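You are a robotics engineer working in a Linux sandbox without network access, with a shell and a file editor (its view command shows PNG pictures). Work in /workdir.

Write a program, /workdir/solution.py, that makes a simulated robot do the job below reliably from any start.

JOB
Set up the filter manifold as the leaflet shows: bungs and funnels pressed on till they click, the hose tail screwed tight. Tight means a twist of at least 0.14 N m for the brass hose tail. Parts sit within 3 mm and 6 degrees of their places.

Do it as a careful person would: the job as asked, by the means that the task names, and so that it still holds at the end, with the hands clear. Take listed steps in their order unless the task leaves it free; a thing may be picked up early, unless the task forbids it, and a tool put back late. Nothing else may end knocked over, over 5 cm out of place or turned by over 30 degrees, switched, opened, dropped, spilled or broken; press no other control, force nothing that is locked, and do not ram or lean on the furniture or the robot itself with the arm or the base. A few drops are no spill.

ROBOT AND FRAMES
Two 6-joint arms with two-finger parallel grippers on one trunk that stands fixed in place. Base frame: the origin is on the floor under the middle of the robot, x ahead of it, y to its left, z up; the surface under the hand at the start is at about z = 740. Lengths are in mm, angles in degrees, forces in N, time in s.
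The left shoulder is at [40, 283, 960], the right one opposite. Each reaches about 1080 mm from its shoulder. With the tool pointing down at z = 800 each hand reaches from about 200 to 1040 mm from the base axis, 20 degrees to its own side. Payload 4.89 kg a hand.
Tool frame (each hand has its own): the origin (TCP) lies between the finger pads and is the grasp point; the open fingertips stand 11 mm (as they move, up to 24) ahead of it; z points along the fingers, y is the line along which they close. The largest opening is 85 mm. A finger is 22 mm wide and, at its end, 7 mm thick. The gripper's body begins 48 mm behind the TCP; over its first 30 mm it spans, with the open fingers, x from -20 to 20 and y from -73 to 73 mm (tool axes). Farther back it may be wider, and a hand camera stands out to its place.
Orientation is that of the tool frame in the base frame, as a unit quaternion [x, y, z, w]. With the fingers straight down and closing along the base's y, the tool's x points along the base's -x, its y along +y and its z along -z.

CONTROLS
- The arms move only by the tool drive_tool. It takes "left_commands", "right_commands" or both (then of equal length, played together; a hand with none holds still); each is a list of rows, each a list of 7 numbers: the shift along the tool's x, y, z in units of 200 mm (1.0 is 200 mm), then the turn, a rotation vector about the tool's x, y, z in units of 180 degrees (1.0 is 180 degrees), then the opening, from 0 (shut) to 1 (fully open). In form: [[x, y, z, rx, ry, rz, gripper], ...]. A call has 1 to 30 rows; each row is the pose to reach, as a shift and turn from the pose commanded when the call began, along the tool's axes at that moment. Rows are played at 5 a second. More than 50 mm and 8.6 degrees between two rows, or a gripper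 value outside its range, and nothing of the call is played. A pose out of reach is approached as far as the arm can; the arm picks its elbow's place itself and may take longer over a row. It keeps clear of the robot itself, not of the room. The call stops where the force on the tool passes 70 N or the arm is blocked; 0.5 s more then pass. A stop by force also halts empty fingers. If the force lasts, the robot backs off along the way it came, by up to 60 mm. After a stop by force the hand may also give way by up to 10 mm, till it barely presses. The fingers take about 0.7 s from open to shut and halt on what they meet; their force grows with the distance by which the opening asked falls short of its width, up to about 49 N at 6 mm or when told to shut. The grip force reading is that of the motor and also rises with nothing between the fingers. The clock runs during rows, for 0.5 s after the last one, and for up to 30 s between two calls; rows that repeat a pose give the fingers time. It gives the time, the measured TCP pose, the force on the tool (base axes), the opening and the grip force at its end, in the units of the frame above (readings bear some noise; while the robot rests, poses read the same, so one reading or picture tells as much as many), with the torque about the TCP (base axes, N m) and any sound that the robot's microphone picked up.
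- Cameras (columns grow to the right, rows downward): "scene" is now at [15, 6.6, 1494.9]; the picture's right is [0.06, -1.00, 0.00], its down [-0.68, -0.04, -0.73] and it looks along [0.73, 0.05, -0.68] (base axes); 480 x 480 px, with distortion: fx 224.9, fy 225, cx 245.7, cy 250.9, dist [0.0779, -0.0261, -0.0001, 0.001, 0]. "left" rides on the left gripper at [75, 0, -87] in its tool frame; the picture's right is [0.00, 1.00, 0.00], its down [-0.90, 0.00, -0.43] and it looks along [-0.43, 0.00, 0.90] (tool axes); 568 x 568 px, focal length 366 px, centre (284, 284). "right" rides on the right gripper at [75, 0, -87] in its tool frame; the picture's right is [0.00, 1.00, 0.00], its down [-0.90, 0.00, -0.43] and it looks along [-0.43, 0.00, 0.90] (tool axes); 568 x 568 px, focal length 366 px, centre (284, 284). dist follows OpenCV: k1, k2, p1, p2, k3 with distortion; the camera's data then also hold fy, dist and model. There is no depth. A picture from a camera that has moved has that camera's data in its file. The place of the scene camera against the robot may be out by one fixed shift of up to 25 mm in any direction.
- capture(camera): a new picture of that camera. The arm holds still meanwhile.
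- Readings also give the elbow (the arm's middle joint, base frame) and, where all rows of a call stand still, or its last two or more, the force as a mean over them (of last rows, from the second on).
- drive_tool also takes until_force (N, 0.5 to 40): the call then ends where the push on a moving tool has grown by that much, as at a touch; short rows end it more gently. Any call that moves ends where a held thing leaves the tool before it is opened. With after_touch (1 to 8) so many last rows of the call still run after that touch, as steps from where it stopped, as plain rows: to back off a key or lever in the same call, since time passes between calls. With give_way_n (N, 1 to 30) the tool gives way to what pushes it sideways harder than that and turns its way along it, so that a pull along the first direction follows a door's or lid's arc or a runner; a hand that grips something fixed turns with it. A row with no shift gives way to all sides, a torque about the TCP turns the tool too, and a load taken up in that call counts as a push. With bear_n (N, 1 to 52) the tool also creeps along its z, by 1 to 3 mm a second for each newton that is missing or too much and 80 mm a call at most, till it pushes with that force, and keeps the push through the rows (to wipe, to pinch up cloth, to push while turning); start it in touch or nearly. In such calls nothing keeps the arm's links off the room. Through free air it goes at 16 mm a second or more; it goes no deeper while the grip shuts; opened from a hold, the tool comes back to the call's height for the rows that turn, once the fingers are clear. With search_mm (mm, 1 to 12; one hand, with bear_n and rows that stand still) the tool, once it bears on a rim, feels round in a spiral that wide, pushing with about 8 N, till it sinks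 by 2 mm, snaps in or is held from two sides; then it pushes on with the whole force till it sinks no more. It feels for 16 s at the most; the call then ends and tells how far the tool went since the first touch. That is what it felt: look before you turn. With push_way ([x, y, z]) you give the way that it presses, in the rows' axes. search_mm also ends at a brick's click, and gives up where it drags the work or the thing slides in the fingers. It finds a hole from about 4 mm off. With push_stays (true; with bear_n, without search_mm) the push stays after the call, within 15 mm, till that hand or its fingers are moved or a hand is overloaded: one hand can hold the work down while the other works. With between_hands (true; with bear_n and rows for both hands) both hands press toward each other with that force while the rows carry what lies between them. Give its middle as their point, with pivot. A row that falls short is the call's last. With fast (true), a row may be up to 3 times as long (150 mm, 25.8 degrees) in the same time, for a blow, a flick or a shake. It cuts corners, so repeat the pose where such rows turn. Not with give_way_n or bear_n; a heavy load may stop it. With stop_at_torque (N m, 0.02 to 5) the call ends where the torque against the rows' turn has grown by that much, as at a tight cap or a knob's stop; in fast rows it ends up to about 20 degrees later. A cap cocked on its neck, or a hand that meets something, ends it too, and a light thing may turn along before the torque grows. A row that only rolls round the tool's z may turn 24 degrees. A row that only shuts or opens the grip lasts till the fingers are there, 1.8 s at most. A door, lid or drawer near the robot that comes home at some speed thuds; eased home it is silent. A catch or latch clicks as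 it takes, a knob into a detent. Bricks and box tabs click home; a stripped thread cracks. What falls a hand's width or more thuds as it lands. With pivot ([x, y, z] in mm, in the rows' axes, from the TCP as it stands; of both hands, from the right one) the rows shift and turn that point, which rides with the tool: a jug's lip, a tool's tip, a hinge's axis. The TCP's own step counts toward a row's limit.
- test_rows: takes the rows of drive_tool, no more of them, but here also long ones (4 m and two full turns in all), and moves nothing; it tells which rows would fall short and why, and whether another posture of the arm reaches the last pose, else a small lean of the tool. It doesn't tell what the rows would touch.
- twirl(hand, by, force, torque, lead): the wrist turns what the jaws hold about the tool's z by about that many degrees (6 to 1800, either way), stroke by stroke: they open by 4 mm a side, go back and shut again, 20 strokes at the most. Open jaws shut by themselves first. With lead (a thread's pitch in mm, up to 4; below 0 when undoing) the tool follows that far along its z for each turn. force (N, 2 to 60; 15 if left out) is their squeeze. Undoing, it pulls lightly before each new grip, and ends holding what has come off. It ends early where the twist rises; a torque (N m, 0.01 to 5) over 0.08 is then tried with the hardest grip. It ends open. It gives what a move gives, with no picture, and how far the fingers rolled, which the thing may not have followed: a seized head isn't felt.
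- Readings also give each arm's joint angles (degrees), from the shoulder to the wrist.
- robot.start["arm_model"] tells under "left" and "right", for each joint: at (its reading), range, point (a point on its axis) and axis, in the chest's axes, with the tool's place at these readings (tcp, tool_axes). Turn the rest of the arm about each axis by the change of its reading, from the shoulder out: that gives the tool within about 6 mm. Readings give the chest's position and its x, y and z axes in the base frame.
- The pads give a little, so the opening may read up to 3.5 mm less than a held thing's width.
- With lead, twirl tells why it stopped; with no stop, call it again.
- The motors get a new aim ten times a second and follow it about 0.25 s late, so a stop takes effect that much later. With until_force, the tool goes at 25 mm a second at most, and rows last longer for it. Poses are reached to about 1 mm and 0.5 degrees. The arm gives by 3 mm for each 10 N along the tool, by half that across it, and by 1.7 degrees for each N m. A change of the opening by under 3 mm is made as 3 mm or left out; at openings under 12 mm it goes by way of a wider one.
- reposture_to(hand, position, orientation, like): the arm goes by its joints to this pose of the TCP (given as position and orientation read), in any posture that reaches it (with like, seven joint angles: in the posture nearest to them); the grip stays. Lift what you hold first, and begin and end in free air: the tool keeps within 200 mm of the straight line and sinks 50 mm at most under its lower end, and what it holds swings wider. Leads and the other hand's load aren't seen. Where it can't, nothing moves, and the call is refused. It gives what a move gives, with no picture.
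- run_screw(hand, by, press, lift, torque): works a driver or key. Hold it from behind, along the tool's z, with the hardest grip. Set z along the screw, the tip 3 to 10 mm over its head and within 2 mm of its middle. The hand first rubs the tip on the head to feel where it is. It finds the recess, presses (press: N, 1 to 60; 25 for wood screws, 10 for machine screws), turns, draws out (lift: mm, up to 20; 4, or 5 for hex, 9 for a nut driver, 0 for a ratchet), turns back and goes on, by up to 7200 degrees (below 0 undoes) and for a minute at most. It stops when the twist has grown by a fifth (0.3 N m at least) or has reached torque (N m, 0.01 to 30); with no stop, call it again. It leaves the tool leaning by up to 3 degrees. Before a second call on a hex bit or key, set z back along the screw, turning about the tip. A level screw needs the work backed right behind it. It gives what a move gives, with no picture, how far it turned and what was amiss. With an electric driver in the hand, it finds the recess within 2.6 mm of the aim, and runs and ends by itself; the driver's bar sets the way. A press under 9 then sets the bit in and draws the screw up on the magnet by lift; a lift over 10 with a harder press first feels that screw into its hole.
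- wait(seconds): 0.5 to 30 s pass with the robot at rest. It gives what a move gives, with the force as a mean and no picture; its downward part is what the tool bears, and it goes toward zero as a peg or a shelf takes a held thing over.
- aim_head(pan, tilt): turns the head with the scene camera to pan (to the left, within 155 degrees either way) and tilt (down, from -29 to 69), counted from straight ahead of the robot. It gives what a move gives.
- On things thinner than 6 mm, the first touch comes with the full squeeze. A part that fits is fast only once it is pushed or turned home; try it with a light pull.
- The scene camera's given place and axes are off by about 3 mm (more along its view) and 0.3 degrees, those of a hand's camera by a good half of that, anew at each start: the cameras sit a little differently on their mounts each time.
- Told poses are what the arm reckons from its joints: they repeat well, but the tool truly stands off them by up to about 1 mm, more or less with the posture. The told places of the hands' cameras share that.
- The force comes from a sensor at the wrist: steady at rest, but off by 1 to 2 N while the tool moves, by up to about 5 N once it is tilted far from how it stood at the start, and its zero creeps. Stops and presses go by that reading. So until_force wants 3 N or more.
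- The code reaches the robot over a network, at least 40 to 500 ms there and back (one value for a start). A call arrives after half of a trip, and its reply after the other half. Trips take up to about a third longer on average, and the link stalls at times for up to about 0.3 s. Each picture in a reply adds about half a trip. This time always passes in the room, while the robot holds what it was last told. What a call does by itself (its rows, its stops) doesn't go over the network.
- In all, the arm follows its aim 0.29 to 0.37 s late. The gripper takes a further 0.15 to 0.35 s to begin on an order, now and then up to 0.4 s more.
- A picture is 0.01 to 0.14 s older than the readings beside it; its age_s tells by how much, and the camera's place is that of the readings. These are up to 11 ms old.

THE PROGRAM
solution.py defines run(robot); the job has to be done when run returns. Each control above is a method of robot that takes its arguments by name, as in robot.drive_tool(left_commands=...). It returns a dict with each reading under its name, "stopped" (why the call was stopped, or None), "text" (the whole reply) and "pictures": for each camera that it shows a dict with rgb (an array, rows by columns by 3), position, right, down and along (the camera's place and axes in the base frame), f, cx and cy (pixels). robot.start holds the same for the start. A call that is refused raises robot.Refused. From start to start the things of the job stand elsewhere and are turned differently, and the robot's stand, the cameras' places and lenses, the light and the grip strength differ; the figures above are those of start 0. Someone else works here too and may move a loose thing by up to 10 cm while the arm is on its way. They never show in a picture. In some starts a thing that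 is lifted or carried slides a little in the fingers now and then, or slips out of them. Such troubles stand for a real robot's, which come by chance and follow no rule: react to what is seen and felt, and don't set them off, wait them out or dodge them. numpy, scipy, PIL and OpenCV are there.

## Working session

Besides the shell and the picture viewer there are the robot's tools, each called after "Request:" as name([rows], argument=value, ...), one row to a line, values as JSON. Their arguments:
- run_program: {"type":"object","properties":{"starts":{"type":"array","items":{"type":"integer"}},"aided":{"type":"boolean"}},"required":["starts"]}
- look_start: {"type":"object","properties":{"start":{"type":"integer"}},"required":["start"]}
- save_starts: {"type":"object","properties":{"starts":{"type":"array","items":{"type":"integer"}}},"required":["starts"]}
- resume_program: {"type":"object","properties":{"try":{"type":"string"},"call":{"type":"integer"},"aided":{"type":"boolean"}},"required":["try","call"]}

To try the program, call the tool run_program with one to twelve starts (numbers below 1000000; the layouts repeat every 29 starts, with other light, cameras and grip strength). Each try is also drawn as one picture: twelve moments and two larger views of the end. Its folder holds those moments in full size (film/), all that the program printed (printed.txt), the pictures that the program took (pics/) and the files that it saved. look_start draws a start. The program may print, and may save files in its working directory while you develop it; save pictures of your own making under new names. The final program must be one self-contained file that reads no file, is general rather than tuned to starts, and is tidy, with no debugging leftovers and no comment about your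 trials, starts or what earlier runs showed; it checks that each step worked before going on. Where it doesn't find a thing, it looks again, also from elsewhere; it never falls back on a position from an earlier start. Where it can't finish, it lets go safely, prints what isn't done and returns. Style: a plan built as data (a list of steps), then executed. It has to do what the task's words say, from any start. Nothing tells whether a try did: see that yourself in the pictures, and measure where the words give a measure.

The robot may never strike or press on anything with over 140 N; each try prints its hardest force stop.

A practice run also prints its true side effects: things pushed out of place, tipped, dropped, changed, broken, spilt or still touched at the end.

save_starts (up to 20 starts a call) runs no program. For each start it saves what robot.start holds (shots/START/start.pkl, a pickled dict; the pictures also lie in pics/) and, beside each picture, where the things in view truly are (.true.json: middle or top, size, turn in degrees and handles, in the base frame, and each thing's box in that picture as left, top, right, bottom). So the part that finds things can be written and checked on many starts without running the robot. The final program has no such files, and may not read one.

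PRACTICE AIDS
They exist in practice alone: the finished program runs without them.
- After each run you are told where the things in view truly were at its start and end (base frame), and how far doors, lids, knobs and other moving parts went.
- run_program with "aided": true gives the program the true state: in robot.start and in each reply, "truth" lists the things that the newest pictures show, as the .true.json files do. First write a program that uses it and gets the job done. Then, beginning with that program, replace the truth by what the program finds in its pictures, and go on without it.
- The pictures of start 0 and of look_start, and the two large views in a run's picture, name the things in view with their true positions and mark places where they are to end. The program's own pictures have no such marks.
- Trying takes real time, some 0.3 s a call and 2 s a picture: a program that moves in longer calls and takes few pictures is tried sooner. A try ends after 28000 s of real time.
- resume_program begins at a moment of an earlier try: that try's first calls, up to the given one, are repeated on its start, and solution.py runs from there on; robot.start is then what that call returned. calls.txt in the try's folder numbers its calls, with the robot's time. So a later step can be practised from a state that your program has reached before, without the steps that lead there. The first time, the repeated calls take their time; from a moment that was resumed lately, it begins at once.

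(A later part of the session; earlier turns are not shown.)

```bash
cd /workdir && cat src/b_shapes.py src/f_planning.py
```

```text
# ---------------------------------------------------------------- shapes

@dataclass(frozen=True)
class Round:
    """A solid of revolution about its own z, which starts at its foot."""
    outline: tuple        # (height, radius) from the foot up
    bore: tuple = ()      # the same for a hole along its axis
    rings: tuple = ()     # further circles that show as lines
    nut: float = 0.0      # hexagonal up to this height, with corners on the x axis
    plain: bool = False   # so white all over that only its silhouette shows

    @property
    def length(self):
        return self.outline[-1][0]

    @property
    def bound(self):
        return np.hypot(self.length / 2, max(r for _, r in self.outline)), np.array([0, 0, self.length / 2])

    def holds(self, q):
        off_axis = np.hypot(q[..., 0], q[..., 1])
        if self.nut:
            off_flat = np.radians(bearing(q) % 60.0 - 30.0)
            off_axis = np.where(q[..., 2] < self.nut, off_axis * np.cos(off_flat) / np.cos(np.pi / 6), off_axis)
        height = q[..., 2]
        inside = (height > 0.05) & (height < self.length - 0.05) & (off_axis < radius_at(self.outline, height) - 0.1)
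        return inside & (off_axis > radius_at(self.bore, height) + 0.1) if self.bore else inside

    def edges(self, eye, spacing):
        """Points and tangents of the circles and of the outline seen from the eye."""
        found = []
        for height, radius in self.outline + self.bore + self.rings:
            if self.nut and height <= self.nut and radius == self.outline[0][1]:
                corners = radius * heading(np.arange(0.0, 361.0, 60.0)) + height * UP
                found += [segment(a, b, spacing) for a, b in zip(corners, corners[1:])]
                found += [segment(a, a + self.nut * UP, spacing) for a in corners[1:] if height == 0]
            else:
                out = heading(np.linspace(0, 360, max(8, int(2 * np.pi * radius / spacing)), endpoint=False))
                points = radius * out + height * UP
                shown = ~(self.plain & self.holds(points + 2 * unit(points - eye)))
                found.append((points[shown], np.cross(UP, out[shown])))
        for (h0, r0), (h1, r1) in zip(self.outline, self.outline[1:]):
            if h1 - h0 > 2 and h1 > self.nut:
                grazing = (r0 + (r1 - r0) / (h1 - h0) * (eye[2] - h0)) / max(np.hypot(eye[0], eye[1]), 1e-3)
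                if abs(grazing) < 1:
                    for out in heading(bearing(eye) + np.degrees(np.arccos(grazing)) * np.array([-1, 1])):
                        found.append(segment(r0 * out + h0 * UP, r1 * out + h1 * UP, spacing))
        return found

    def hulls(self):
        """Convex pieces that make up the solid."""
        pieces = []
        for (h0, r0), (h1, r1) in zip(self.outline, self.outline[1:]):
            if h1 > h0:
                out = heading(np.arange(0.0, 360.0, 60.0 if h1 <= self.nut else 15.0))
                pieces.append(np.vstack([r0 * out + h0 * UP, r1 * out + h1 * UP]))
        return pieces

    def distance(self, q):
        off_axis, nearest = np.hypot(q[..., 0], q[..., 1]), np.inf
        for (h0, r0), (h1, r1) in zip(self.outline, self.outline[1:]):
            if h1 > h0:
                wide = off_axis - np.interp(q[..., 2], (h0, h1), (r0, r1))
                high = np.abs(q[..., 2] - (h0 + h1) / 2) - (h1 - h0) / 2
                nearest = np.minimum(nearest, np.hypot(np.maximum(wide, 0), np.maximum(high, 0))
                                     + np.minimum(np.maximum(wide, high), 0))
        return nearest


@dataclass(frozen=True)
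class Box:
    """A box that stands on the origin of its own frame."""
    size: tuple

    @property
    def bound(self):
        return np.linalg.norm(self.size) / 2, UP * self.size[2] / 2

    def holds(self, q):
        return np.all(np.abs(q - self.bound[1]) < np.array(self.size) / 2 - 0.1, -1)

    def edges(self, eye, spacing):
        corners = self.hulls()[0]
        return [segment(corners[i], corners[i | bit], spacing) for i in range(8) for bit in (1, 2, 4) if not i & bit]

    def hulls(self):
        return [(np.array(list(np.ndindex(2, 2, 2))) - [0.5, 0.5, 0.0]) * self.size]

    def distance(self, q):
        over = np.abs(q - self.bound[1]) - np.array(self.size) / 2
        return np.linalg.norm(np.maximum(over, 0), axis=-1) + np.minimum(over.max(-1), 0)


def radius_at(profile, height):
    heights, radii = np.array(profile, float).T
    return np.interp(height, heights + 1e-4 * np.arange(len(heights)), radii, -1.0, -1.0)


def segment(a, b, spacing):
    count = max(1, int(np.linalg.norm(b - a) / spacing))
    share = (np.arange(count)[:, None] + 1.0) / (count + 1)
    return a + share * (b - a), np.tile(unit(b - a), (count, 1))


@dataclass(eq=False)
class Body:
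    """A shape at a place. The columns of axes are the shape's own x, y and z."""
    shape: object
    origin: np.ndarray
    axes: np.ndarray = field(default_factory=lambda: np.eye(3))

    @property
    def axis(self):
        return self.axes[:, 2]

    @property
    def middle(self):
        return self.to_world(self.shape.bound[1])

    @property
    def corners(self):
        return self.to_world(np.vstack(self.shape.hulls()))

    def to_world(self, q):
        return q @ self.axes.T + self.origin

    def to_own(self, p):
        return (p - self.origin) @ self.axes

    def moved(self, shift, rotation=np.eye(3), pivot=np.zeros(3)):
        return Body(self.shape, pivot + rotation @ (self.origin - pivot) + shift, rotation @ self.axes)

    def spun(self, angle):
        """The body turned about its own axis."""
        return Body(self.shape, self.origin, self.axes @ turn(angle * UP))

    def in_tool(self, pose):
        return self.moved(-pose[:3]).moved(0.0, tool_axes(pose).T)

    def from_tool(self, pose):
        return self.moved(pose[:3], tool_axes(pose))

    def hides(self, points, eye):
        """Which of the points lie behind this body as seen from the eye."""
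        reach = self.shape.bound[0]
        way = unit(eye - points)
        nearest = np.sum((self.middle - points) * way, -1)
        passing = np.linalg.norm(points + nearest[:, None] * way - self.middle, axis=-1)
        close = np.flatnonzero((passing < reach) & (nearest > -reach))
        steps = np.maximum(nearest[close, None] - reach, 0.6) + np.linspace(0, 2 * reach, 70)
        steps = np.minimum(steps, np.linalg.norm(eye - points[close], axis=-1, keepdims=True))
        hidden = np.zeros(len(points), bool)
        hidden[close] = self.shape.holds(self.to_own(points[close, None] + steps[..., None] * way[close, None])).any(1)
        return hidden


def room_at(points, bodies):
    return np.min([body.shape.distance(body.to_own(points)) for body in bodies], 0)


def hand_bodies(opening):
    bodies = []
    for start, end, thickness, width in hand_bars(opening):
        start, end = np.append(0.0, start), np.append(0.0, end)
        x, z = np.array([1.0, 0.0, 0.0]), unit(end - start)
        box = Box((width, thickness, np.linalg.norm(end - start)))
        bodies.append(Body(box, start, np.stack([x, np.cross(z, x), z], 1)))
    return bodies


# ---------------------------------------------------------------- the parts

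CUP = Round(((0, 12.0), (13, 18.5), (36, 18.5)), rings=((36, 14.4),))
CUP_PLACES, CUP_RIM = (-105.0, 0.0, 105.0), 78.0
STUD, STUD_PLACE = Round(((0, 5.0), (10, 5.0))), 185.4
TUBE, END_BLOCK, FOOT = Round(((0, 15.0), (330, 15.0))), Box((24.4, 39, 42.4)), Box((26, 120, 6))
RACK, RACK_SEAT = Box((212, 132, 25)), 31.0
LEAFLET_FOOTPRINT, LEAFLET_FACE, LEAFLET_LEAN = Box((190, 422, 1)), Box((4, 430, 320)), 24.0

STEEP = tuple(range(-35, 36, 5))
ASLANT = tuple(sign * angle for angle in (40, 45, *range(50, 181, 10)) for sign in (-1, 1))


@dataclass(frozen=True)
class Hold:
    """A way to grip a part, with the pads closing across its axis."""
    height: float             # where on the axis, from the foot
    width: float
    bite: float               # how far the fingertips reach past that point
    angles: tuple             # between the fingers and the axis; 0 is from straight above
    floor: float = -np.inf    # the height on the part that the fingertips stay above
    shut: float = 0.0         # the opening asked for while it is held
    corner: float = 0.0       # how far that point lies from the middle of the pads, toward their lower corners
    keyed: bool = False       # it needs the pads square to a nut


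@dataclass(frozen=True)
class Kind:
    name: str
    colour: str
    shape: Round
    rests: tuple              # elevations of its axis in which it can lie on the table
    rights: float             # let go at this elevation, it falls upright
    places: tuple             # where along the manifold it is fitted
    seat: float               # height of its foot over the table when fitted
    entry: float              # how far it goes into or over its seat
    holds: tuple              # the first one is for fitting it, the others are for turning it over
    pressing: Hold = None     # how the fingertips press it till it clicks


TAIL = Kind(
    "hose tail", "amber",
    Round(((0, 13.2), (14, 13.2), (14, 4.8), (19, 4.8), (19, 5.9), (34, 5.7), (40, 4.6)), rings=((40, 2.8),), nut=14),
    rests=(90, 0, -12), rights=68, places=(STUD_PLACE,), seat=48, entry=8.4,
    holds=(Hold(7, 22.5, 4.5, (0,), keyed=True), Hold(31, 11, 3.8, tuple(a for a in STEEP + ASLANT if abs(a) <= 120)),
           Hold(28, 11, 1, tuple(a for a in ASLANT if abs(a) <= 70)),
           Hold(7, 23, 2, tuple(a for a in ASLANT if 50 <= abs(a) <= 130))))
BUNG = Kind(
    "bung", "red",
    Round(((0, 12), (1.5, 13.9), (12, 13.9), (12, 18.1), (25, 18.1), (26, 17.2)), ((0, 5.3), (24.4, 5.3), (26, 6.9))),
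    rests=(90, -90, 20, 0), rights=70, places=CUP_PLACES, seat=66, entry=12,
    holds=(Hold(19, 36, 6, STEEP[1:-1], floor=13, shut=32), Hold(19, 36, 6, ASLANT, shut=32),
           Hold(16, 36, 3, STEEP + ASLANT, shut=32, corner=5)),
    pressing=Hold(26, 12, 0, STEEP, floor=26))
BASE = Kind(
    "filter base", "blue",
    Round(((0, 4.8), (24, 4.8), (24, 11.5), (32, 26), (42, 26), (42, 21.5), (49, 21.5), (50, 20.6)),
          ((30, 6.3), (48.4, 6.3), (50, 7.9))),
    rests=(90, -90, 34, 0), rights=90, places=CUP_PLACES, seat=68, entry=24,
    holds=(Hold(37, 52, 11, STEEP), Hold(37, 52, 11, ASLANT), Hold(37, 52, 3, STEEP + ASLANT)))
DISC = Kind(
    "support disc", "white",
    Round(((0, 6), (6, 6), (6, 20.9), (11, 20.9)), plain=True),
    rests=(90, -90, 68), rights=11, places=CUP_PLACES, seat=112, entry=6,
    holds=(Hold(8.5, 42, 4, STEEP, floor=-1), Hold(8.5, 42, 3, STEEP + ASLANT, corner=6),
           Hold(6.2, 42, 2.5, tuple(a for a in ASLANT if abs(a) >= 130), corner=8.5)))
DISC_PLATE, DISC_DOTS = 8.5, 3.5
FUNNEL = Kind(
    "funnel", "amber",
    Round(((0, 25.9), (68, 27.9)), ((0, 23), (1, 22), (68, 24.7)), rings=((35, 27), (56, 27.6))),
    rests=(90, -90, 1.7), rights=75, places=CUP_PLACES, seat=110, entry=13,
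    holds=(Hold(50, 55, 14, STEEP), Hold(40, 54, 14, ASLANT), Hold(36, 54, 5, ASLANT)),
    pressing=Hold(68, 46, 0, STEEP, floor=68))
LID = Kind(
    "lid", "white",
    Round(((0, 22), (2, 24), (7.8, 24), (7.8, 28.5), (10, 28.5), (10, 8), (26, 8))),
    rests=(90, -90, -52), rights=40, places=CUP_PLACES, seat=171, entry=7,
    holds=(Hold(18, 16, 6, STEEP, floor=11), Hold(9, 57, 2, ASLANT)))
KINDS = (TAIL, BUNG, BASE, DISC, FUNNEL, LID)
SEATS = [(kind, place) for kind in KINDS for place in kind.places]


@dataclass(eq=False)
class Part:
    kind: Kind
    body: Body
    score: float = 1.0        # how well it matched the picture in which it was found
    detail: float = 0.0       # pixels to the millimetre in the closest look at it
    propped: bool = False     # it does not simply rest on the table
    doubtful: bool = False    # how it lies has to be studied before it is taken


def resting(shape, place, elevation, azimuth, floor=TABLE):
    """The shape at rest on the floor, its middle over the place and its axis raised by the elevation."""
    axes = turn(azimuth * UP) @ turn([0, 90.0 - elevation, 0])
    body = Body(shape, np.zeros(3), axes)
    lowest = body.corners[:, 2].min()
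    if shape.nut and abs(elevation) < 45:
        lowest *= np.cos(np.pi / 6)
    return body.moved(np.array([place[0] - body.middle[0], place[1] - body.middle[1], floor - lowest]))


def manifold_bodies(frame, fitted=()):
    """The pieces of the manifold and the parts on it; the middle cup is over the frame's origin, x toward the stud."""
    def piece(shape, u, z=0.0, axes=np.eye(3)):
        return Body(shape, frame.to_world(np.array([u, 0.0, z])), frame.axes @ axes)

    return ([piece(CUP, u, CUP_RIM - CUP.length) for u in CUP_PLACES] + [piece(TUBE, -148.0, 27.3, turn([0, 90, 0]))]
            + [piece(shape, u, z) for u in (-152.0, STUD_PLACE) for shape, z in ((END_BLOCK, 4.0), (FOOT, 3.0))]
            + [piece(STUD, STUD_PLACE, 46.4)] + [piece(kind.shape, place, kind.seat) for kind, place in fitted])


# ---------------------------------------------------------------- planning motions

FAR = 40.0                    # wider gaps than this all count the same
HOVER = 70.0                  # the fingers' straight way in to a grasp and out of it
LIFT = 45.0                   # a part's straight way up from the table and down to it
PLAY = 22.0                   # how much wider than a part the fingers open


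def gaps(hand, poses, balls, obstacles):
    """For each pose, how far the hand and the arm stay from the table and from the obstacles."""
    arm = posture(hand, poses)
    knuckle, link, out = arm["knuckle"], arm["wrist"] - arm["knuckle"], arm["outward"]
    forearm = knuckle + WRIST_OFFSET * out
    joints = [knuckle + share * link for share in (-0.2, 0.4)] + [knuckle + way * out for way in (70, 150)]
    joints += [forearm + share * (arm["elbow"] - forearm) for share in (0.15, 0.3, 0.45, 0.6)]
    centres = np.concatenate([poses[:, None, :3] + balls[:, :3] @ arm["axes"].swapaxes(1, 2), np.stack(joints, 1)], 1)
    radii = np.broadcast_to(np.append(balls[:, 3], [50.0] * len(joints)), centres.shape[:2])
    low, high = (centres - radii[..., None]).min(1), (centres + radii[..., None]).max(1)
    gap = np.full(len(poses), FAR)
    for body in obstacles:
        corners = body.corners
        near = np.all((low < corners.max(0) + FAR) & (high > corners.min(0) - FAR), 1)
        if near.any():
            gap[near] = np.minimum(gap[near], (body.shape.distance(body.to_own(centres[near])) - radii[near]).min(1))
    return low[:, 2] - TABLE, gap


def between(hand, start, goal, step, swing):
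    """Poses on the straight way to the goal, turning the way that the wrist allows."""
    ends = np.array([start, goal])
    arm = posture(hand, ends)
    natural = arm["swing"] + arm["roll"]
    ends[:, 3] = natural + wrap(ends[:, 3] - natural)
    way = ends[1] - ends[0]
    count = int(np.ceil(max(np.linalg.norm(way[:3]) / step, np.linalg.norm(way[3:]) / swing, 1)))
    return ends[0] + way * np.linspace(0, 1, count + 1)[1:, None]


def route(hand, start, goal, balls, obstacles, hazard=None):
    """The corners of a short way to the goal that keeps clear of the obstacles and within reach.

    With hazard, which rates the places where a load might fall, the way keeps low and over open table.
    """
    def raised(pose, level):
        inward = unit((shoulder(hand) - pose[:3]) * [1, 1, 0])
        poses = shifted(pose, max(level - pose[2], 0.0) * UP + np.arange(0.0, 300.0, 10.0)[:, None] * inward)
        return poses[np.argmax(posture(hand, poses)["spare"] > 8)]

    def cost(corners):
        poses = np.vstack([start, *(between(hand, a, b, 15.0, 6.0) for a, b in zip([start, *corners], corners))])
        spare = posture(hand, poses)["spare"]
        if spare.min() < min(spare[0], spare[-1], 1.0) - 1:
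            return np.inf
        floor, gap = gaps(hand, poses, balls, obstacles)
        if gap.min() < min(gap[0], gap[-1], 10.0) - 2 or floor.min() < min(floor[0], floor[-1], 15.0) - 2:
            return np.inf
        if hazard is None:
            risk = 25 * np.clip(1 - np.minimum(gap, floor - 50) / 32, 0, 1.5) ** 2
        else:
            fall = np.clip((floor - LIFT) / 35, 0, 4) + hazard(poses[:, :3])
            risk = 100 * np.clip(1 - np.minimum(gap, floor) / 30, 0, 1.5) ** 2 + fall
        return len(poses) + risk.sum() + 3 * len(corners)

    levels = TABLE + np.array([110, 150, 200, 250, 300, 360])
    ways = [[goal]] + [[raised(start, level), raised(goal, level), goal] for level in levels]
    if hazard:
        low_ways = []
        for distance, azimuth, rise in product((100, 170), range(0, 360, 30), (0, 35)):
            low = raised(start, start[2] + rise)
            foot = shifted(goal, distance * heading(azimuth) + (low[2] - goal[2]) * UP)
            low_ways.append([low, foot] + [raised(foot, goal[2])] * int(goal[2] > foot[2] + 40) + [goal])
        for low, *rest in sorted(low_ways, key=cost)[:3]:
            stretch = between(hand, low, rest[0], 15.0, 6.0)
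            sideways = unit(np.cross(UP, (rest[0] - low)[:3]))
            ways += [[low, *rest]] + [[low, shifted(stretch[len(stretch) // part], way * sideways), *rest]
                                      for part in (2, 5) for way in (-130, -65, 65, 130)]
    round_about = [[raised(start, level), np.array([x, y * SIDE[hand], level, 0, 0, 0]), raised(goal, level), goal]
                   for level in levels[1:] for x, y in ((520, 300), (600, 50), (700, 450))]
    for choice in (ways, round_about):
        costs = [cost(corners) for corners in choice]
        if min(costs) < np.inf:
            return choice[np.argmin(costs)]
    raise NoWay("there is no clear way for the arm")


def view_pose(hand, target, distance, yaw, obstacles):
    """The cost and the pose of the best view down on the target, past the fingers; the cost may be infinite."""
    angles = np.array(np.meshgrid(np.arange(-180, 180, 15.0), np.arange(-30, 41, 5.0), np.arange(-30, 31, 7.5)))
    poses = np.c_[np.zeros((angles[0].size, 3)), angles.reshape(3, -1).T]
    axes = tool_axes(poses)
    ray = axes @ turn([0, -14, 0]) @ UP
    poses[:, :3] = target - distance * ray - axes @ CAMERA_PLACE
    costs = angle_between(ray, -UP) + 0.6 * np.abs(wrap(poses[:, 3] - yaw))
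    costs[posture(hand, poses)["spare"] < 8] = np.inf
    handy = np.argsort(costs)[:300]
    floor, gap = gaps(hand, poses[handy], hand_balls(OPEN), obstacles)
    costs[handy[np.minimum(floor, gap) < 25]] = np.inf
    best = handy[np.argmin(costs[handy])]
    return costs[best], poses[best]


def holding(load, body):
    """The tool pose at which a load (a body in the tool frame) stands as the given body does."""
    axes = body.axes @ load.axes.T
    return pose_of(body.origin - axes @ load.origin, axes)


def aligned(pose, load, target):
    """The pose nearest to the given one that brings the load onto the target, however it is spun about its axis."""
    now = load.from_tool(pose)
    tilt = turn(unit(np.cross(now.axis, target.axis)) * angle_between(now.axis, target.axis))
    return holding(load, Body(load.shape, target.origin, tilt @ now.axes))


# ---------------------------------------------------------------- planning grasps

def grasp_poses(hold, body):
    """Tool poses for each angle of the hold (rows) and each spin about the part's axis (columns)."""
    angles = np.array(hold.angles, float)[:, None]
    spins = np.arange(30.0, 360.0, 60.0) if hold.keyed else np.arange(0.0, 360.0, 10.0)
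    axes = body.axes @ turn(spins[:, None] * UP) @ turn((angles + 180) * [0, 1, 0])[:, None]
    slant = np.radians(angles)
    bite = np.minimum(hold.bite, (hold.height - hold.floor - 11 * np.abs(np.sin(slant))) / np.abs(np.cos(slant)))
    back = (fingertip(hold.width) - bite)[..., None] * axes[..., 2]
    beside = hold.corner * np.sign(slant)[..., None] * axes[..., 0]
    return pose_of(body.to_world(hold.height * UP) - back - beside, axes)


def grasp_costs(hand, hold, poses, obstacles=None):
    """How awkward it is to take or release a part at each pose; without obstacles, only reach counts."""
    costs = np.where(lean_of(poses) < 53, (lean_of(poses) / 40) ** 2 + 1 / (1 + hold.bite), np.inf)
    able = costs < np.inf
    if able.any():
        tried = poses[able]
        arm = posture(hand, np.stack([tried, backed(tried, HOVER), shifted(tried, LIFT * UP)]))
        spare, strain = arm["spare"].min(0), 0.5 * (arm["roll"][0] / 180) ** 2
        costs[able] += np.where(spare > 4, np.clip(1 - spare / 40, 0, 1) ** 2 + strain, np.inf)
    able = costs < np.inf
    if able.any() and obstacles is not None:
        tried = poses[able]
        checks = [(tried, hold.width), (shifted(tried, LIFT * UP), hold.width)]
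        checks += [(backed(tried, way), hold.width + PLAY) for way in (0, HOVER / 2, HOVER)]
        floor, gap = np.min([gaps(hand, at, hand_balls(opening), obstacles) for at, opening in checks], 0)
        costs[able] += np.where((floor > 1.8) & (gap > 3.5), 2 * np.clip(1 - gap / 20, 0, 1) ** 2, np.inf)
    return costs


def best_grasps(hand, hold, body, obstacles=None):
    """For each angle of the hold, the cost and the pose of its best grasp."""
    poses = grasp_poses(hold, body)
    costs = grasp_costs(hand, hold, poses, obstacles)
    return costs.min(1), poses[np.arange(len(poses)), costs.argmin(1)]


def workable(hand, hold, pose, obstacles):
    """Whether a grasp that has been corrected a little is still within reach and free."""
    floor, gap = gaps(hand, pose[None], hand_balls(hold.width + PLAY), obstacles)
    return lean_of(pose) < 58 and posture(hand, pose)["spare"] > -2 and floor[0] > -4 and gap[0] > 0


def apart_from(body, obstacles):
    """The obstacles that do not stand right under a body."""
    return [other for other in obstacles if np.hypot(*(other.middle - body.origin)[:2]) > 20]


@dataclass
class Leg:
    """One carry: the tool's poses at its two ends, and how the part stands there."""
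    hand: str
    hold: Hold
    pick: np.ndarray
    put: np.ndarray
    start: Body
    goal: Body
    final: bool

    def pick_at(self, body):
        """The pose that takes the part in the same way if it stands as this body."""
        grasp = self.start.in_tool(self.pick)
        return holding(grasp, body) if self.hold.keyed else aligned(self.pick, grasp, body)


def next_leg(bench, part, seat, ready, blocked=None):
    """The first carry of the cheapest chain that brings the part to its seat, by way of the table if need be.

    ready is the hand that is over the table already. With blocked, a part that this one is in the way of, the
    carry ends on the table away from that. Gives None if there is no such chain.
    """
    kind, obstacles, leg_cost = part.kind, bench.obstacles(part), 2.0
    choices = [(hand, hold) for hand in SIDE for hold in kind.holds]
    grips = [(hand, hold, angle) for hand, hold in choices for angle in hold.angles]
    places = [place for place in bench.free_places(part.body, seat, obstacles)
              if not blocked or np.linalg.norm(place - blocked.body.middle) > 160]

    def options(body, exact):
        near = apart_from(body, obstacles) if body is seat or body is part.body and part.propped else obstacles
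        found = [best_grasps(hand, hold, body, near if exact else None) for hand, hold in choices]
        costs, poses = map(np.concatenate, zip(*found))
        if body is seat:
            costs += [(angle / 30) ** 2 if hold is kind.holds[0] else np.inf for _, hold, angle in grips]
        elif body is part.body:
            costs += [0.4 * (hand != ready) for hand, _, _ in grips]
        elif kind is BASE and body.axis[2] > 0.99:
            costs += 2.0
        return costs, poses

    def cheapest():
        while True:
            costs = np.array([table[0] for table in tables])
            legs = (costs[:, None] + costs).min(2) + leg_cost
            legs[tipping] = np.inf
            legs[tipping, 1] = leg_cost + 2.0
            if blocked:
                legs[0, 1] = np.inf
            totals, previous = dijkstra(legs, indices=0, return_predecessors=True)
            chain = [1]
            while previous[chain[0]] >= 0:
                chain.insert(0, previous[chain[0]])
            if totals[1] == np.inf or checked.issuperset(chain):
                return totals[1], chain
            index = min(set(chain) - checked)
            tables[index] = options(stations[index], True)
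            checked.add(index)

    stations, tables, tipping, checked = [part.body, seat], [], [], set()
    lying = {kind.rights, *kind.rests} - {90}
    for most, (elevations, count) in enumerate((((), 0), ([90], 24), (sorted(lying), 5)), 2):
        for place, elevation in product(places[:count], elevations):
            for azimuth in range(0, 360, 45) if abs(elevation) < 90 else [0]:
                tipping += [len(stations)] * (elevation not in kind.rests)
                stations.append(resting(kind.shape, place, elevation, azimuth))
        tables += [options(body, False) for body in stations[len(tables):]]
        total, chain = cheapest()
        if total < most * (leg_cost + 1):
            break
    if total == np.inf:
        return None
    (pick_costs, picks), (put_costs, puts) = tables[0], tables[chain[1]]
    best = np.argmin(pick_costs + put_costs)
    return Leg(*grips[best][:2], picks[best], puts[best], part.body, stations[chain[1]], chain[1] == 1)


def aside(bench, arm, kind):
    """A tool pose at which the arm can lay its load on the table, however it sits in the fingers."""
    obstacles, body = bench.obstacles(), arm.load.from_tool(arm.pose)
    yaws, leans = (a.ravel() for a in np.meshgrid(np.arange(-180, 180, 30.0), np.arange(-50, 51, 5.0)))
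    poses = np.c_[np.zeros((len(yaws), 3)), yaws, leans[:, None] * heading(yaws)[:, :2]]
    axes, hand = tool_axes(poses), hand_balls(arm.hold.width)
    lowest = (axes[:, 2] @ arm.load.corners.T).min(1)
    fall = np.maximum(lowest + 2.5 - (axes[:, 2] @ hand[:, :3].T - hand[:, 3]).min(1), 0.0)
    elevations = elevation_of(axes @ arm.load.axis)
    topple = np.min([np.abs(elevations - rest) + 15 * (rest != 90) for rest in kind.rests], 0)
    best = np.inf, None
    for rank, place in enumerate(bench.free_places(body, body, obstacles)[:8]):
        poses[:, :3] = np.c_[(place - axes @ arm.load.middle)[:, :2], TABLE - lowest + fall]
        costs = grasp_costs(arm.hand, arm.hold, poses, obstacles) + topple / 6 + fall / 4 + 0.2 * rank
        best = min(best, (costs.min(), poses[np.argmin(costs)].copy()), key=lambda pair: pair[0])
    if best[1] is None:
        raise Trouble(f"there is no room to put the {kind.name} down")
    return best[1]
```

```bash
cd /workdir && cat src/h_job.py
```

```text
# ---------------------------------------------------------------- the job

ROUNDS = ((0, 0), (60, -45), (-40, 45))    # shift and yaw of the cameras in each round over the table
MOST_STEPS, MOST_TROUBLES = 40, 9          # allowed for one seat


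class Job:
    """The two arms, what they know of the bench, and the steps that they can take."""

    def __init__(self, robot):
        self.arms = {hand: Arm(robot, hand) for hand in SIDE}
        self.arm = self.arms["right"]
        self.bench = Bench()
        self.fast = set()         # seats whose parts have clicked or are screwed tight
        self.checked = set()      # seats whose parts have been seen in place

    # ---- getting about and looking

    def travel(self, arm, goal):
        hazard = self.bench.hazard if arm.load else None
        arm.move(*route(arm.hand, arm.aim, goal, arm.balls(), self.bench.obstacles(), hazard))

    def park(self, arm):
        home = np.array([380.0, 640.0 * SIDE[arm.hand], 1080.0, 0.0, 0.0, 0.0])
        if np.linalg.norm(arm.pose[:3] - home[:3]) > 20:
            self.travel(arm, home)

    def take(self, hand):
        """The arm to work with, once the other one is out of its way."""
        for other in self.arms.values():
            if other.hand != hand:
                self.park(other)
        self.arm = self.arms[hand]
        return self.arm

    def view(self, target, distance, hands=SIDE, yaw=0.0):
        """A picture of the target from above, by the handiest of the hands."""
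        target, obstacles = np.array(target, float), self.bench.obstacles()
        views = {hand: view_pose(hand, target, distance, yaw, obstacles) for hand in hands}
        hand = min(views, key=lambda hand: views[hand][0] + 15 * (hand != self.arm.hand))
        if views[hand][0] == np.inf:
            raise NoWay("the cameras cannot get a view of a place")
        arm = self.take(hand)
        arm.asked = OPEN
        self.travel(arm, views[hand][1])
        return arm.picture()

    def overview(self, offset, yaw):
        """Pictures of the whole table by both hands."""
        return [self.view((x - offset, y + offset * SIDE[hand], TABLE), 430, [hand], yaw * SIDE[hand])
                for hand, outer, inner in (("left", 500, 240), ("right", -280, -20))
                for x, y in ((650, outer), (920, outer), (920, inner), (650, inner))]

    def locate_manifold(self):
        pictures = []
        for offset, yaw in ROUNDS:
            pictures += self.overview(offset, yaw)
            frame = find_manifold(pictures, self.bench.fitted)
            if frame:
                self.bench.frame = frame
                return pictures
        raise Trouble("the manifold is not to be seen")

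    def survey(self):
        bench, pictures = self.bench, self.locate_manifold()
        bench.find_fixtures(pictures)
        for hand in ("right", "left"):
            close = [self.view(bench.frame.origin + 60 * UP, 290, [hand], yaw) for yaw in (-90, 0, 90)]
            self.arms[hand].mount, bench.frame = calibrate(close, bench.frame)
            pictures += close
        for picture in pictures:
            picture.remount(self.arms[picture.hand].mount)
            bench.absorb(picture)
        self.search(KINDS, ROUNDS[1:])
        bench.mark_ground()

    def search(self, kinds, rounds=ROUNDS):
        """Looks over the table from new places for as long as parts of these kinds are missing; gives the pictures."""
        pictures = []
        for offset, yaw in rounds:
            if any(map(self.bench.missing, kinds)):
                for picture in self.overview(offset, yaw):
                    self.bench.absorb(picture)
                    pictures.append(picture)
        return pictures

    def study(self, part):
        """Looks at a part closely from three sides."""
        pictures = []
        for way in (60, 180, 300):
            with suppress(NoWay):
                pictures.append(self.view(part.body.middle + 55 * heading(way), 230))
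        if not (pictures and self.bench.settle(pictures, part)):
            self.bench.loose.remove(part)

    def hunt(self, kind):
        """Searches the table for a lost part, and then studies whatever looks a little like it."""
        bench, pictures, studied = self.bench, self.search([kind]), []
        hints = [hint for picture in pictures for hint in spot(picture, bench.obstacles(), bench.rack, 0.25)
                 if hint.kind.colour == kind.colour] if bench.missing(kind) else []
        for hint in sorted(hints, key=lambda hint: -hint.score):
            place = hint.body.middle
            if not bench.parts(kind) and len(studied) < 4 and all(np.linalg.norm(place - p) > 35 for p in studied):
                studied.append(place)
                bench.loose.append(Part(kind, resting(kind.shape, place, 90, 0), hint.score))
                self.study(bench.loose[-1])

    # ---- handling

    def gone(self, part):
        """Whether a part has left its place; that is a trouble unless it has been seen elsewhere."""
        if part not in self.bench.loose and self.bench.missing(part.kind):
            raise Trouble(f"the {part.kind.name} is not where it was")
        return part not in self.bench.loose

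    def approach(self, part, leg):
        """Brings the open fingers round the part; tells whether it lay as the leg expects."""
        bench, hover = self.bench, backed(leg.pick, HOVER)
        if elevation_of(hover[:3] + tool_axes(hover) @ CAMERA_PLACE - part.body.middle) < 45:
            bench.absorb(self.view(part.body.middle, 230, [leg.hand], leg.pick[3]))
            if self.gone(part):
                return False
        arm = self.take(leg.hand)
        arm.asked, arm.hold = min(leg.hold.width + PLAY, OPEN), leg.hold
        self.travel(arm, hover)
        picture = arm.picture()
        bench.absorb(picture)
        if part in bench.loose and not bench.confirm(picture, part):
            bench.loose.remove(part)
        if self.gone(part):
            return False
        pose, others = leg.pick_at(part.body), apart_from(part.body, bench.obstacles(part))
        if angle_between(part.body.axis, leg.start.axis) > 9 or not workable(arm.hand, leg.hold, pose, others):
            return False
        if arm.feel([backed(pose, HOVER - 5), pose], 8) and np.linalg.norm((arm.pose - pose)[:3]) > 3:
            raise Trouble(f"the fingers met something on the way to the {part.kind.name}")
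        return True

    def pick(self, part, leg):
        bench, arm, name, before = self.bench, self.arm, part.kind.name, part.body
        if not bench.confirm(arm.picture(), part) or angle_between(part.body.axis, before.axis) > 9:
            raise Trouble(f"the {name} is not between the fingers")
        pose = leg.pick_at(part.body)
        if np.linalg.norm((arm.pose - pose)[:3]) > 1.3:
            arm.aim = arm.pose
            arm.move(pose)
        arm.set_opening(leg.hold.shut)
        if abs(arm.opening - leg.hold.width + 1) > 4.5:
            raise Trouble(f"the fingers closed on {arm.opening:.0f} mm, not on the {name}")
        bench.loose.remove(part)
        arm.note_load(arm.picture(), part.body)
        arm.move(shifted(arm.aim, LIFT * UP))

    def set_down(self, kind, pose, height):
        """Lowers the held part on the table, feeling for it from that height on, and sees how it comes to lie."""
        arm = self.arm
        arm.lower(pose, height, 10, 4)
        arm.relax()
        body = arm.held()[0]
        elevation = min(kind.rests, key=lambda rest: abs(rest - elevation_of(body.axis)))
        if elevation < 90:
            body = resting(kind.shape, body.middle, elevation, bearing(body.axis))
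        else:
            body = resting(kind.shape, body.origin, elevation, bearing(body.axes[:, 0]))
        self.bench.loose.append(Part(kind, body))
        arm.withdraw()
        self.bench.absorb(arm.picture())
        if self.bench.missing(kind):
            self.bench.absorb(self.view(body.middle, 260))

    def stage(self, kind, leg):
        """Sets the held part down on the table, to be taken anew; a plain part's tilt is not judged by eye."""
        bench, arm = self.bench, self.arm
        self.travel(arm, shifted(leg.put, LIFT * UP))
        picture = arm.picture()
        if not arm.watch_load(picture):
            raise Trouble(f"the {kind.name} does not sit in the fingers as it should")
        bench.absorb(picture, arm.held())
        obstacles, body = bench.obstacles(), arm.load.from_tool(leg.put)
        poses = [aligned(leg.put, arm.load, leg.goal)]
        if kind.shape.plain or angle_between(body.axis, leg.goal.axis) < 12:
            as_planned = shifted(leg.put, leg.goal.middle - body.middle)
            poses.insert(0 if kind.shape.plain else 1, as_planned)
        poses = [pose for pose in poses if workable(arm.hand, arm.hold, pose, obstacles)]
        if not poses or room_at(leg.goal.middle, obstacles) < kind.shape.bound[0]:
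            raise Trouble(f"the {kind.name} cannot be set down as planned")
        self.set_down(kind, poses[0], 10)

    def insert(self, kind, place, pose):
        """Lowers the held part into its seat, and keeps hold of it."""
        bench, arm = self.bench, self.arm
        slack = 6.7 if kind is TAIL else 3.5
        self.travel(arm, shifted(pose, (kind.entry + 22) * UP))
        for _ in range(3):
            picture = arm.picture()
            if not arm.watch_load(picture):
                raise Trouble(f"the {kind.name} does not sit in the fingers as it should")
            if not bench.track_manifold(picture, arm.held()):
                raise Trouble("the manifold is not where it was")
            seat = bench.find_seat(picture, kind, place, arm.held())
            pose = aligned(pose, arm.load, seat)
            if (not workable(arm.hand, arm.hold, pose, apart_from(seat, bench.obstacles()))
                    or kind is TAIL and lean_of(pose) > 3):
                raise Trouble(f"the {kind.name} has swung too far in the fingers")
            arm.asked = 0.0
            touched = arm.lower(pose, kind.entry + 3, 6, 7)
            if arm.pose[2] - pose[2] > slack:
                arm.bear(9, search_mm=5)
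                arm.relax()
            if touched and arm.pose[2] - pose[2] < slack:
                return
            arm.move(shifted(arm.pose, (pose[2] - arm.pose[2] + kind.entry + 22) * UP))
            arm.set_opening(arm.hold.shut)
        raise Trouble(f"the {kind.name} does not go in")

    def choose(self, kind, place):
        """The part to take next, and its leg: one of this kind, or else one that is in the way of it."""
        bench = self.bench
        for part in bench.parts(kind):
            if part.doubtful:
                self.study(part)
        if not bench.parts(kind):
            self.hunt(kind)
        if not bench.parts(kind):
            raise GivingUp(f"no {kind.name} is to be seen")
        for part in bench.parts(kind):
            leg = not bench.covered(part) and next_leg(bench, part, bench.seat(kind, place), self.arm.hand)
            if leg:
                return part, leg
        for blocked in bench.parts(kind):
            for part in bench.neighbours(blocked, 90):
                leg = next_leg(bench, part, bench.seat(part.kind, part.kind.places[-1]), self.arm.hand, blocked)
                if leg:
                    blocked.doubtful = True
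                    return part, leg
        raise Trouble(f"no grip brings a {kind.name} to its place")

    def carry(self, kind, place):
        """Brings a part one leg nearer to its seat."""
        bench = self.bench
        part, leg = self.choose(kind, place)
        if not self.approach(part, leg):
            return
        self.pick(part, leg)
        if not leg.final:
            return self.stage(part.kind, leg)
        self.arm.clicked = False
        self.insert(kind, place, leg.put)
        if kind is TAIL:
            return self.screw(place)
        if kind.pressing:
            self.arm.push((15, 28))
        if kind.pressing and self.arm.clicked:
            self.fast.add((kind, place))
        bench.fitted.append((kind, place))
        self.arm.withdraw()

    # ---- making parts fast

    def reach_for(self, hold, body):
        """The arm and the pose with which a fitted part is best reached."""
        others = apart_from(body, self.bench.obstacles())
        options = [(cost + abs(angle) / 10 + (hand != self.arm.hand), hand, pose) for hand in SIDE
                   for angle, cost, pose in zip(hold.angles, *best_grasps(hand, hold, body, others))]
        cost, hand, pose = min(options, key=lambda option: option[0])
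        if cost == np.inf:
            raise Trouble("neither hand can reach a fitted part")
        return self.take(hand), pose

    def screw(self, place):
        """Screws the hose tail, which is between the fingers, tight on its stud."""
        arm = self.arm
        if arm.load:
            arm.bear(6)
            self.bench.fitted.append((TAIL, place))
        for _ in range(3):
            arm.twirl(1440, lead=1.5, force=20, torque=0.3)
            if "torque" in str(arm.stopped):
                self.fast.add((TAIL, place))
                return arm.withdraw()
        raise Trouble("the hose tail does not get tight")

    def screw_again(self, place):
        """Takes the hose tail where it stands on its stud and screws it tight."""
        seat, hold = self.bench.seat(TAIL, place), TAIL.holds[0]
        arm, _ = self.reach_for(hold, seat)
        picture = self.view(seat.middle, 220, [arm.hand])
        body = self.bench.track_manifold(picture) and self.bench.examine(picture, TAIL, place)
        if not body:
            raise Trouble("the hose tail is not on its stud")
        height = body.origin[2] - seat.origin[2]
        seat = self.bench.seat(TAIL, place).moved(max(height, 0.0) * UP)
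        arm, pose = self.reach_for(hold, seat.spun(bearing(body.axes[:, 0]) - bearing(seat.axes[:, 0])))
        arm.asked = hold.width + PLAY
        self.travel(arm, backed(pose, HOVER))
        arm.feel([pose], 8)
        self.screw(place)

    def press(self, kind, place):
        """Presses a part home with the fingertips."""
        seat, hold = self.bench.seat(kind, place), kind.pressing
        arm, pose = self.reach_for(hold, seat)
        x, _, z = tool_axes(pose).T
        edge = pose[:3] + fingertip(hold.width) * z - 11 * np.sign(x[2].round(2)) * x
        pose = shifted(pose, seat.to_world(hold.height * UP) - edge)
        arm.asked, arm.clicked = hold.width, False
        self.travel(arm, shifted(pose, 25 * UP))
        if arm.feel([shifted(pose, 18 * UP), shifted(pose, -5 * UP)], 5):
            arm.push((25, 40, 50, 58) if arm.pose[2] - pose[2] < 4.5 else (12,))
        arm.asked = OPEN
        arm.move(shifted(arm.pose, 10 * UP), backed(shifted(arm.pose, 10 * UP), HOVER))
        if not arm.clicked:
            raise Trouble(f"the {kind.name} has not clicked")
        self.fast.add((kind, place))

    # ---- checking and recovering

    def check(self, kind, place):
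        """Makes sure that a part sits, from where the hand stands or else from straight above."""
        picture = self.arm.picture()
        body = self.bench.track_manifold(picture) and self.bench.examine(picture, kind, place)
        if body and sits(body, self.bench.seat(kind, place)):
            return self.checked.add((kind, place))
        self.review([(kind, place)])
        if (kind, place) not in self.checked:
            raise Trouble(f"the {kind.name} is not seen on its seat")

    def review(self, seats):
        """Looks at each place of these seats and takes note of what is on it, from the top down."""
        bench = self.bench
        for place in sorted({place for _, place in seats}):
            stack = [kind for kind in reversed(KINDS) if (kind, place) in seats]
            picture = self.view(bench.seat(stack[0], place).middle, 220)
            if not bench.track_manifold(picture):
                self.locate_manifold()
                raise Trouble("the manifold has been moved")
            for kind in stack:
                if self.take_note(picture, kind, place):
                    break

    def take_note(self, picture, kind, place):
        """Brings the record of one seat in line with a picture; tells whether the part is in or on it."""
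        bench, key = self.bench, (kind, place)
        if kind.pressing and key in self.fast:
            self.checked.add(key)
            return True
        seat = bench.seat(kind, place)
        bench.loose = [part for part in bench.loose if np.linalg.norm(part.body.middle - seat.middle) > 25]
        bench.fitted = [other for other in bench.fitted if other != key]
        body = bench.examine(picture, kind, place)
        if body and (sits(body, seat) or kind is TAIL):
            bench.fitted.append(key)
        elif body:
            bench.loose.append(Part(kind, body, detail=picture.scale(body.middle), propped=True))
        if not (body and sits(body, seat)):
            self.fast.discard(key)
            self.checked.discard(key)
        elif key in self.fast or not (kind.pressing or kind is TAIL):
            self.checked.add(key)
        return body is not None

    def free_hand(self):
        """Puts down what the working hand holds, or lets go of what it touches."""
        arm = self.arm
        if arm.stopped:
            arm.relax()
        if arm.load is None:
            return arm.withdraw()
        kind = next(kind for kind in KINDS if kind.shape is arm.load.shape)
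        pose = aside(self.bench, arm, kind)
        self.travel(arm, shifted(pose, HOVER * UP))
        self.set_down(kind, pose, LIFT + 5)

    def recover(self, kind, place):
        """Frees the hand after a trouble and takes stock anew of the manifold and of the table."""
        bench, scene = self.bench, np.append(self.arm.pose[:2], TABLE)
        self.free_hand()
        pictures, stale = [self.view(scene, 380)], list(bench.loose)
        self.review({*bench.fitted, (kind, place)})
        pictures += self.overview(*ROUNDS[0])
        bench.find_fixtures(pictures)
        bench.loose = [part for part in bench.loose if part not in stale]
        for picture in pictures:
            bench.absorb(picture)
        self.search(KINDS, ROUNDS[1:])
        for part in bench.loose:
            if part.kind is kind and not part.propped:
                part.doubtful = part.score < 0.68 or room_at(part.body.corners, bench.obstacles(part)).min() < 25

    # ---- the steps of the plan

    def advance(self, kind, place):
        if (kind, place) not in self.bench.fitted:
            self.carry(kind, place)
        elif kind is TAIL and (kind, place) not in self.fast:
            self.screw_again(place)
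        elif kind.pressing and (kind, place) not in self.fast:
            self.press(kind, place)
        else:
            self.check(kind, place)

    def install(self, *last):
        """Works on the first seat that is not done, up to the given one, until all of these are."""
        seats, seat, troubled, troubles = SEATS[:SEATS.index(last) + 1], last, False, 0
        for _ in range(MOST_STEPS):
            try:
                if troubled:
                    self.recover(*seat)
                troubled, seat = False, next((seat for seat in seats if seat not in self.checked), None)
                if seat is None:
                    return
                self.advance(*seat)
            except Trouble as trouble:
                troubled, troubles = True, troubles + 1
                if troubles > MOST_TROUBLES:
                    raise GivingUp(trouble) from trouble
                print(f"Taking up the {seat[0].name} anew: {trouble}.")
        raise GivingUp("a part does not get to its seat")

    def inspect(self):
        """Looks the whole manifold over once more and mends what is amiss."""
        try:
            self.review(self.bench.fitted)
        except Trouble:
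            self.checked.discard(SEATS[-1])
        self.install(*SEATS[-1])

    def clear_hands(self):
        for arm in (self.arm, *self.arms.values()):
            self.park(arm)

    def leave_off(self):
        """Lets go safely and clears the hands, as far as that can be done."""
        with suppress(Trouble):
            self.free_hand()
        with suppress(Trouble):
            self.clear_hands()


PLAN = [("finding the manifold and the parts", Job.survey, ()),
        *((f"{kind.name} {kind.places.index(place) + 1}", Job.install, (kind, place)) for kind, place in SEATS),
        ("the last look", Job.inspect, ()),
        ("clearing the hands", Job.clear_hands, ())]


def run(robot):
    job = Job(robot)
    for done, (_, step, arguments) in enumerate(PLAN):
        try:
            step(job, *arguments)
        except Exception as reason:
            job.leave_off()
            print(f"Stopped: {reason}. Not done: {', '.join(name for name, _, _ in PLAN[done:])}.")
            return
    print("The filter manifold is set up.")
```

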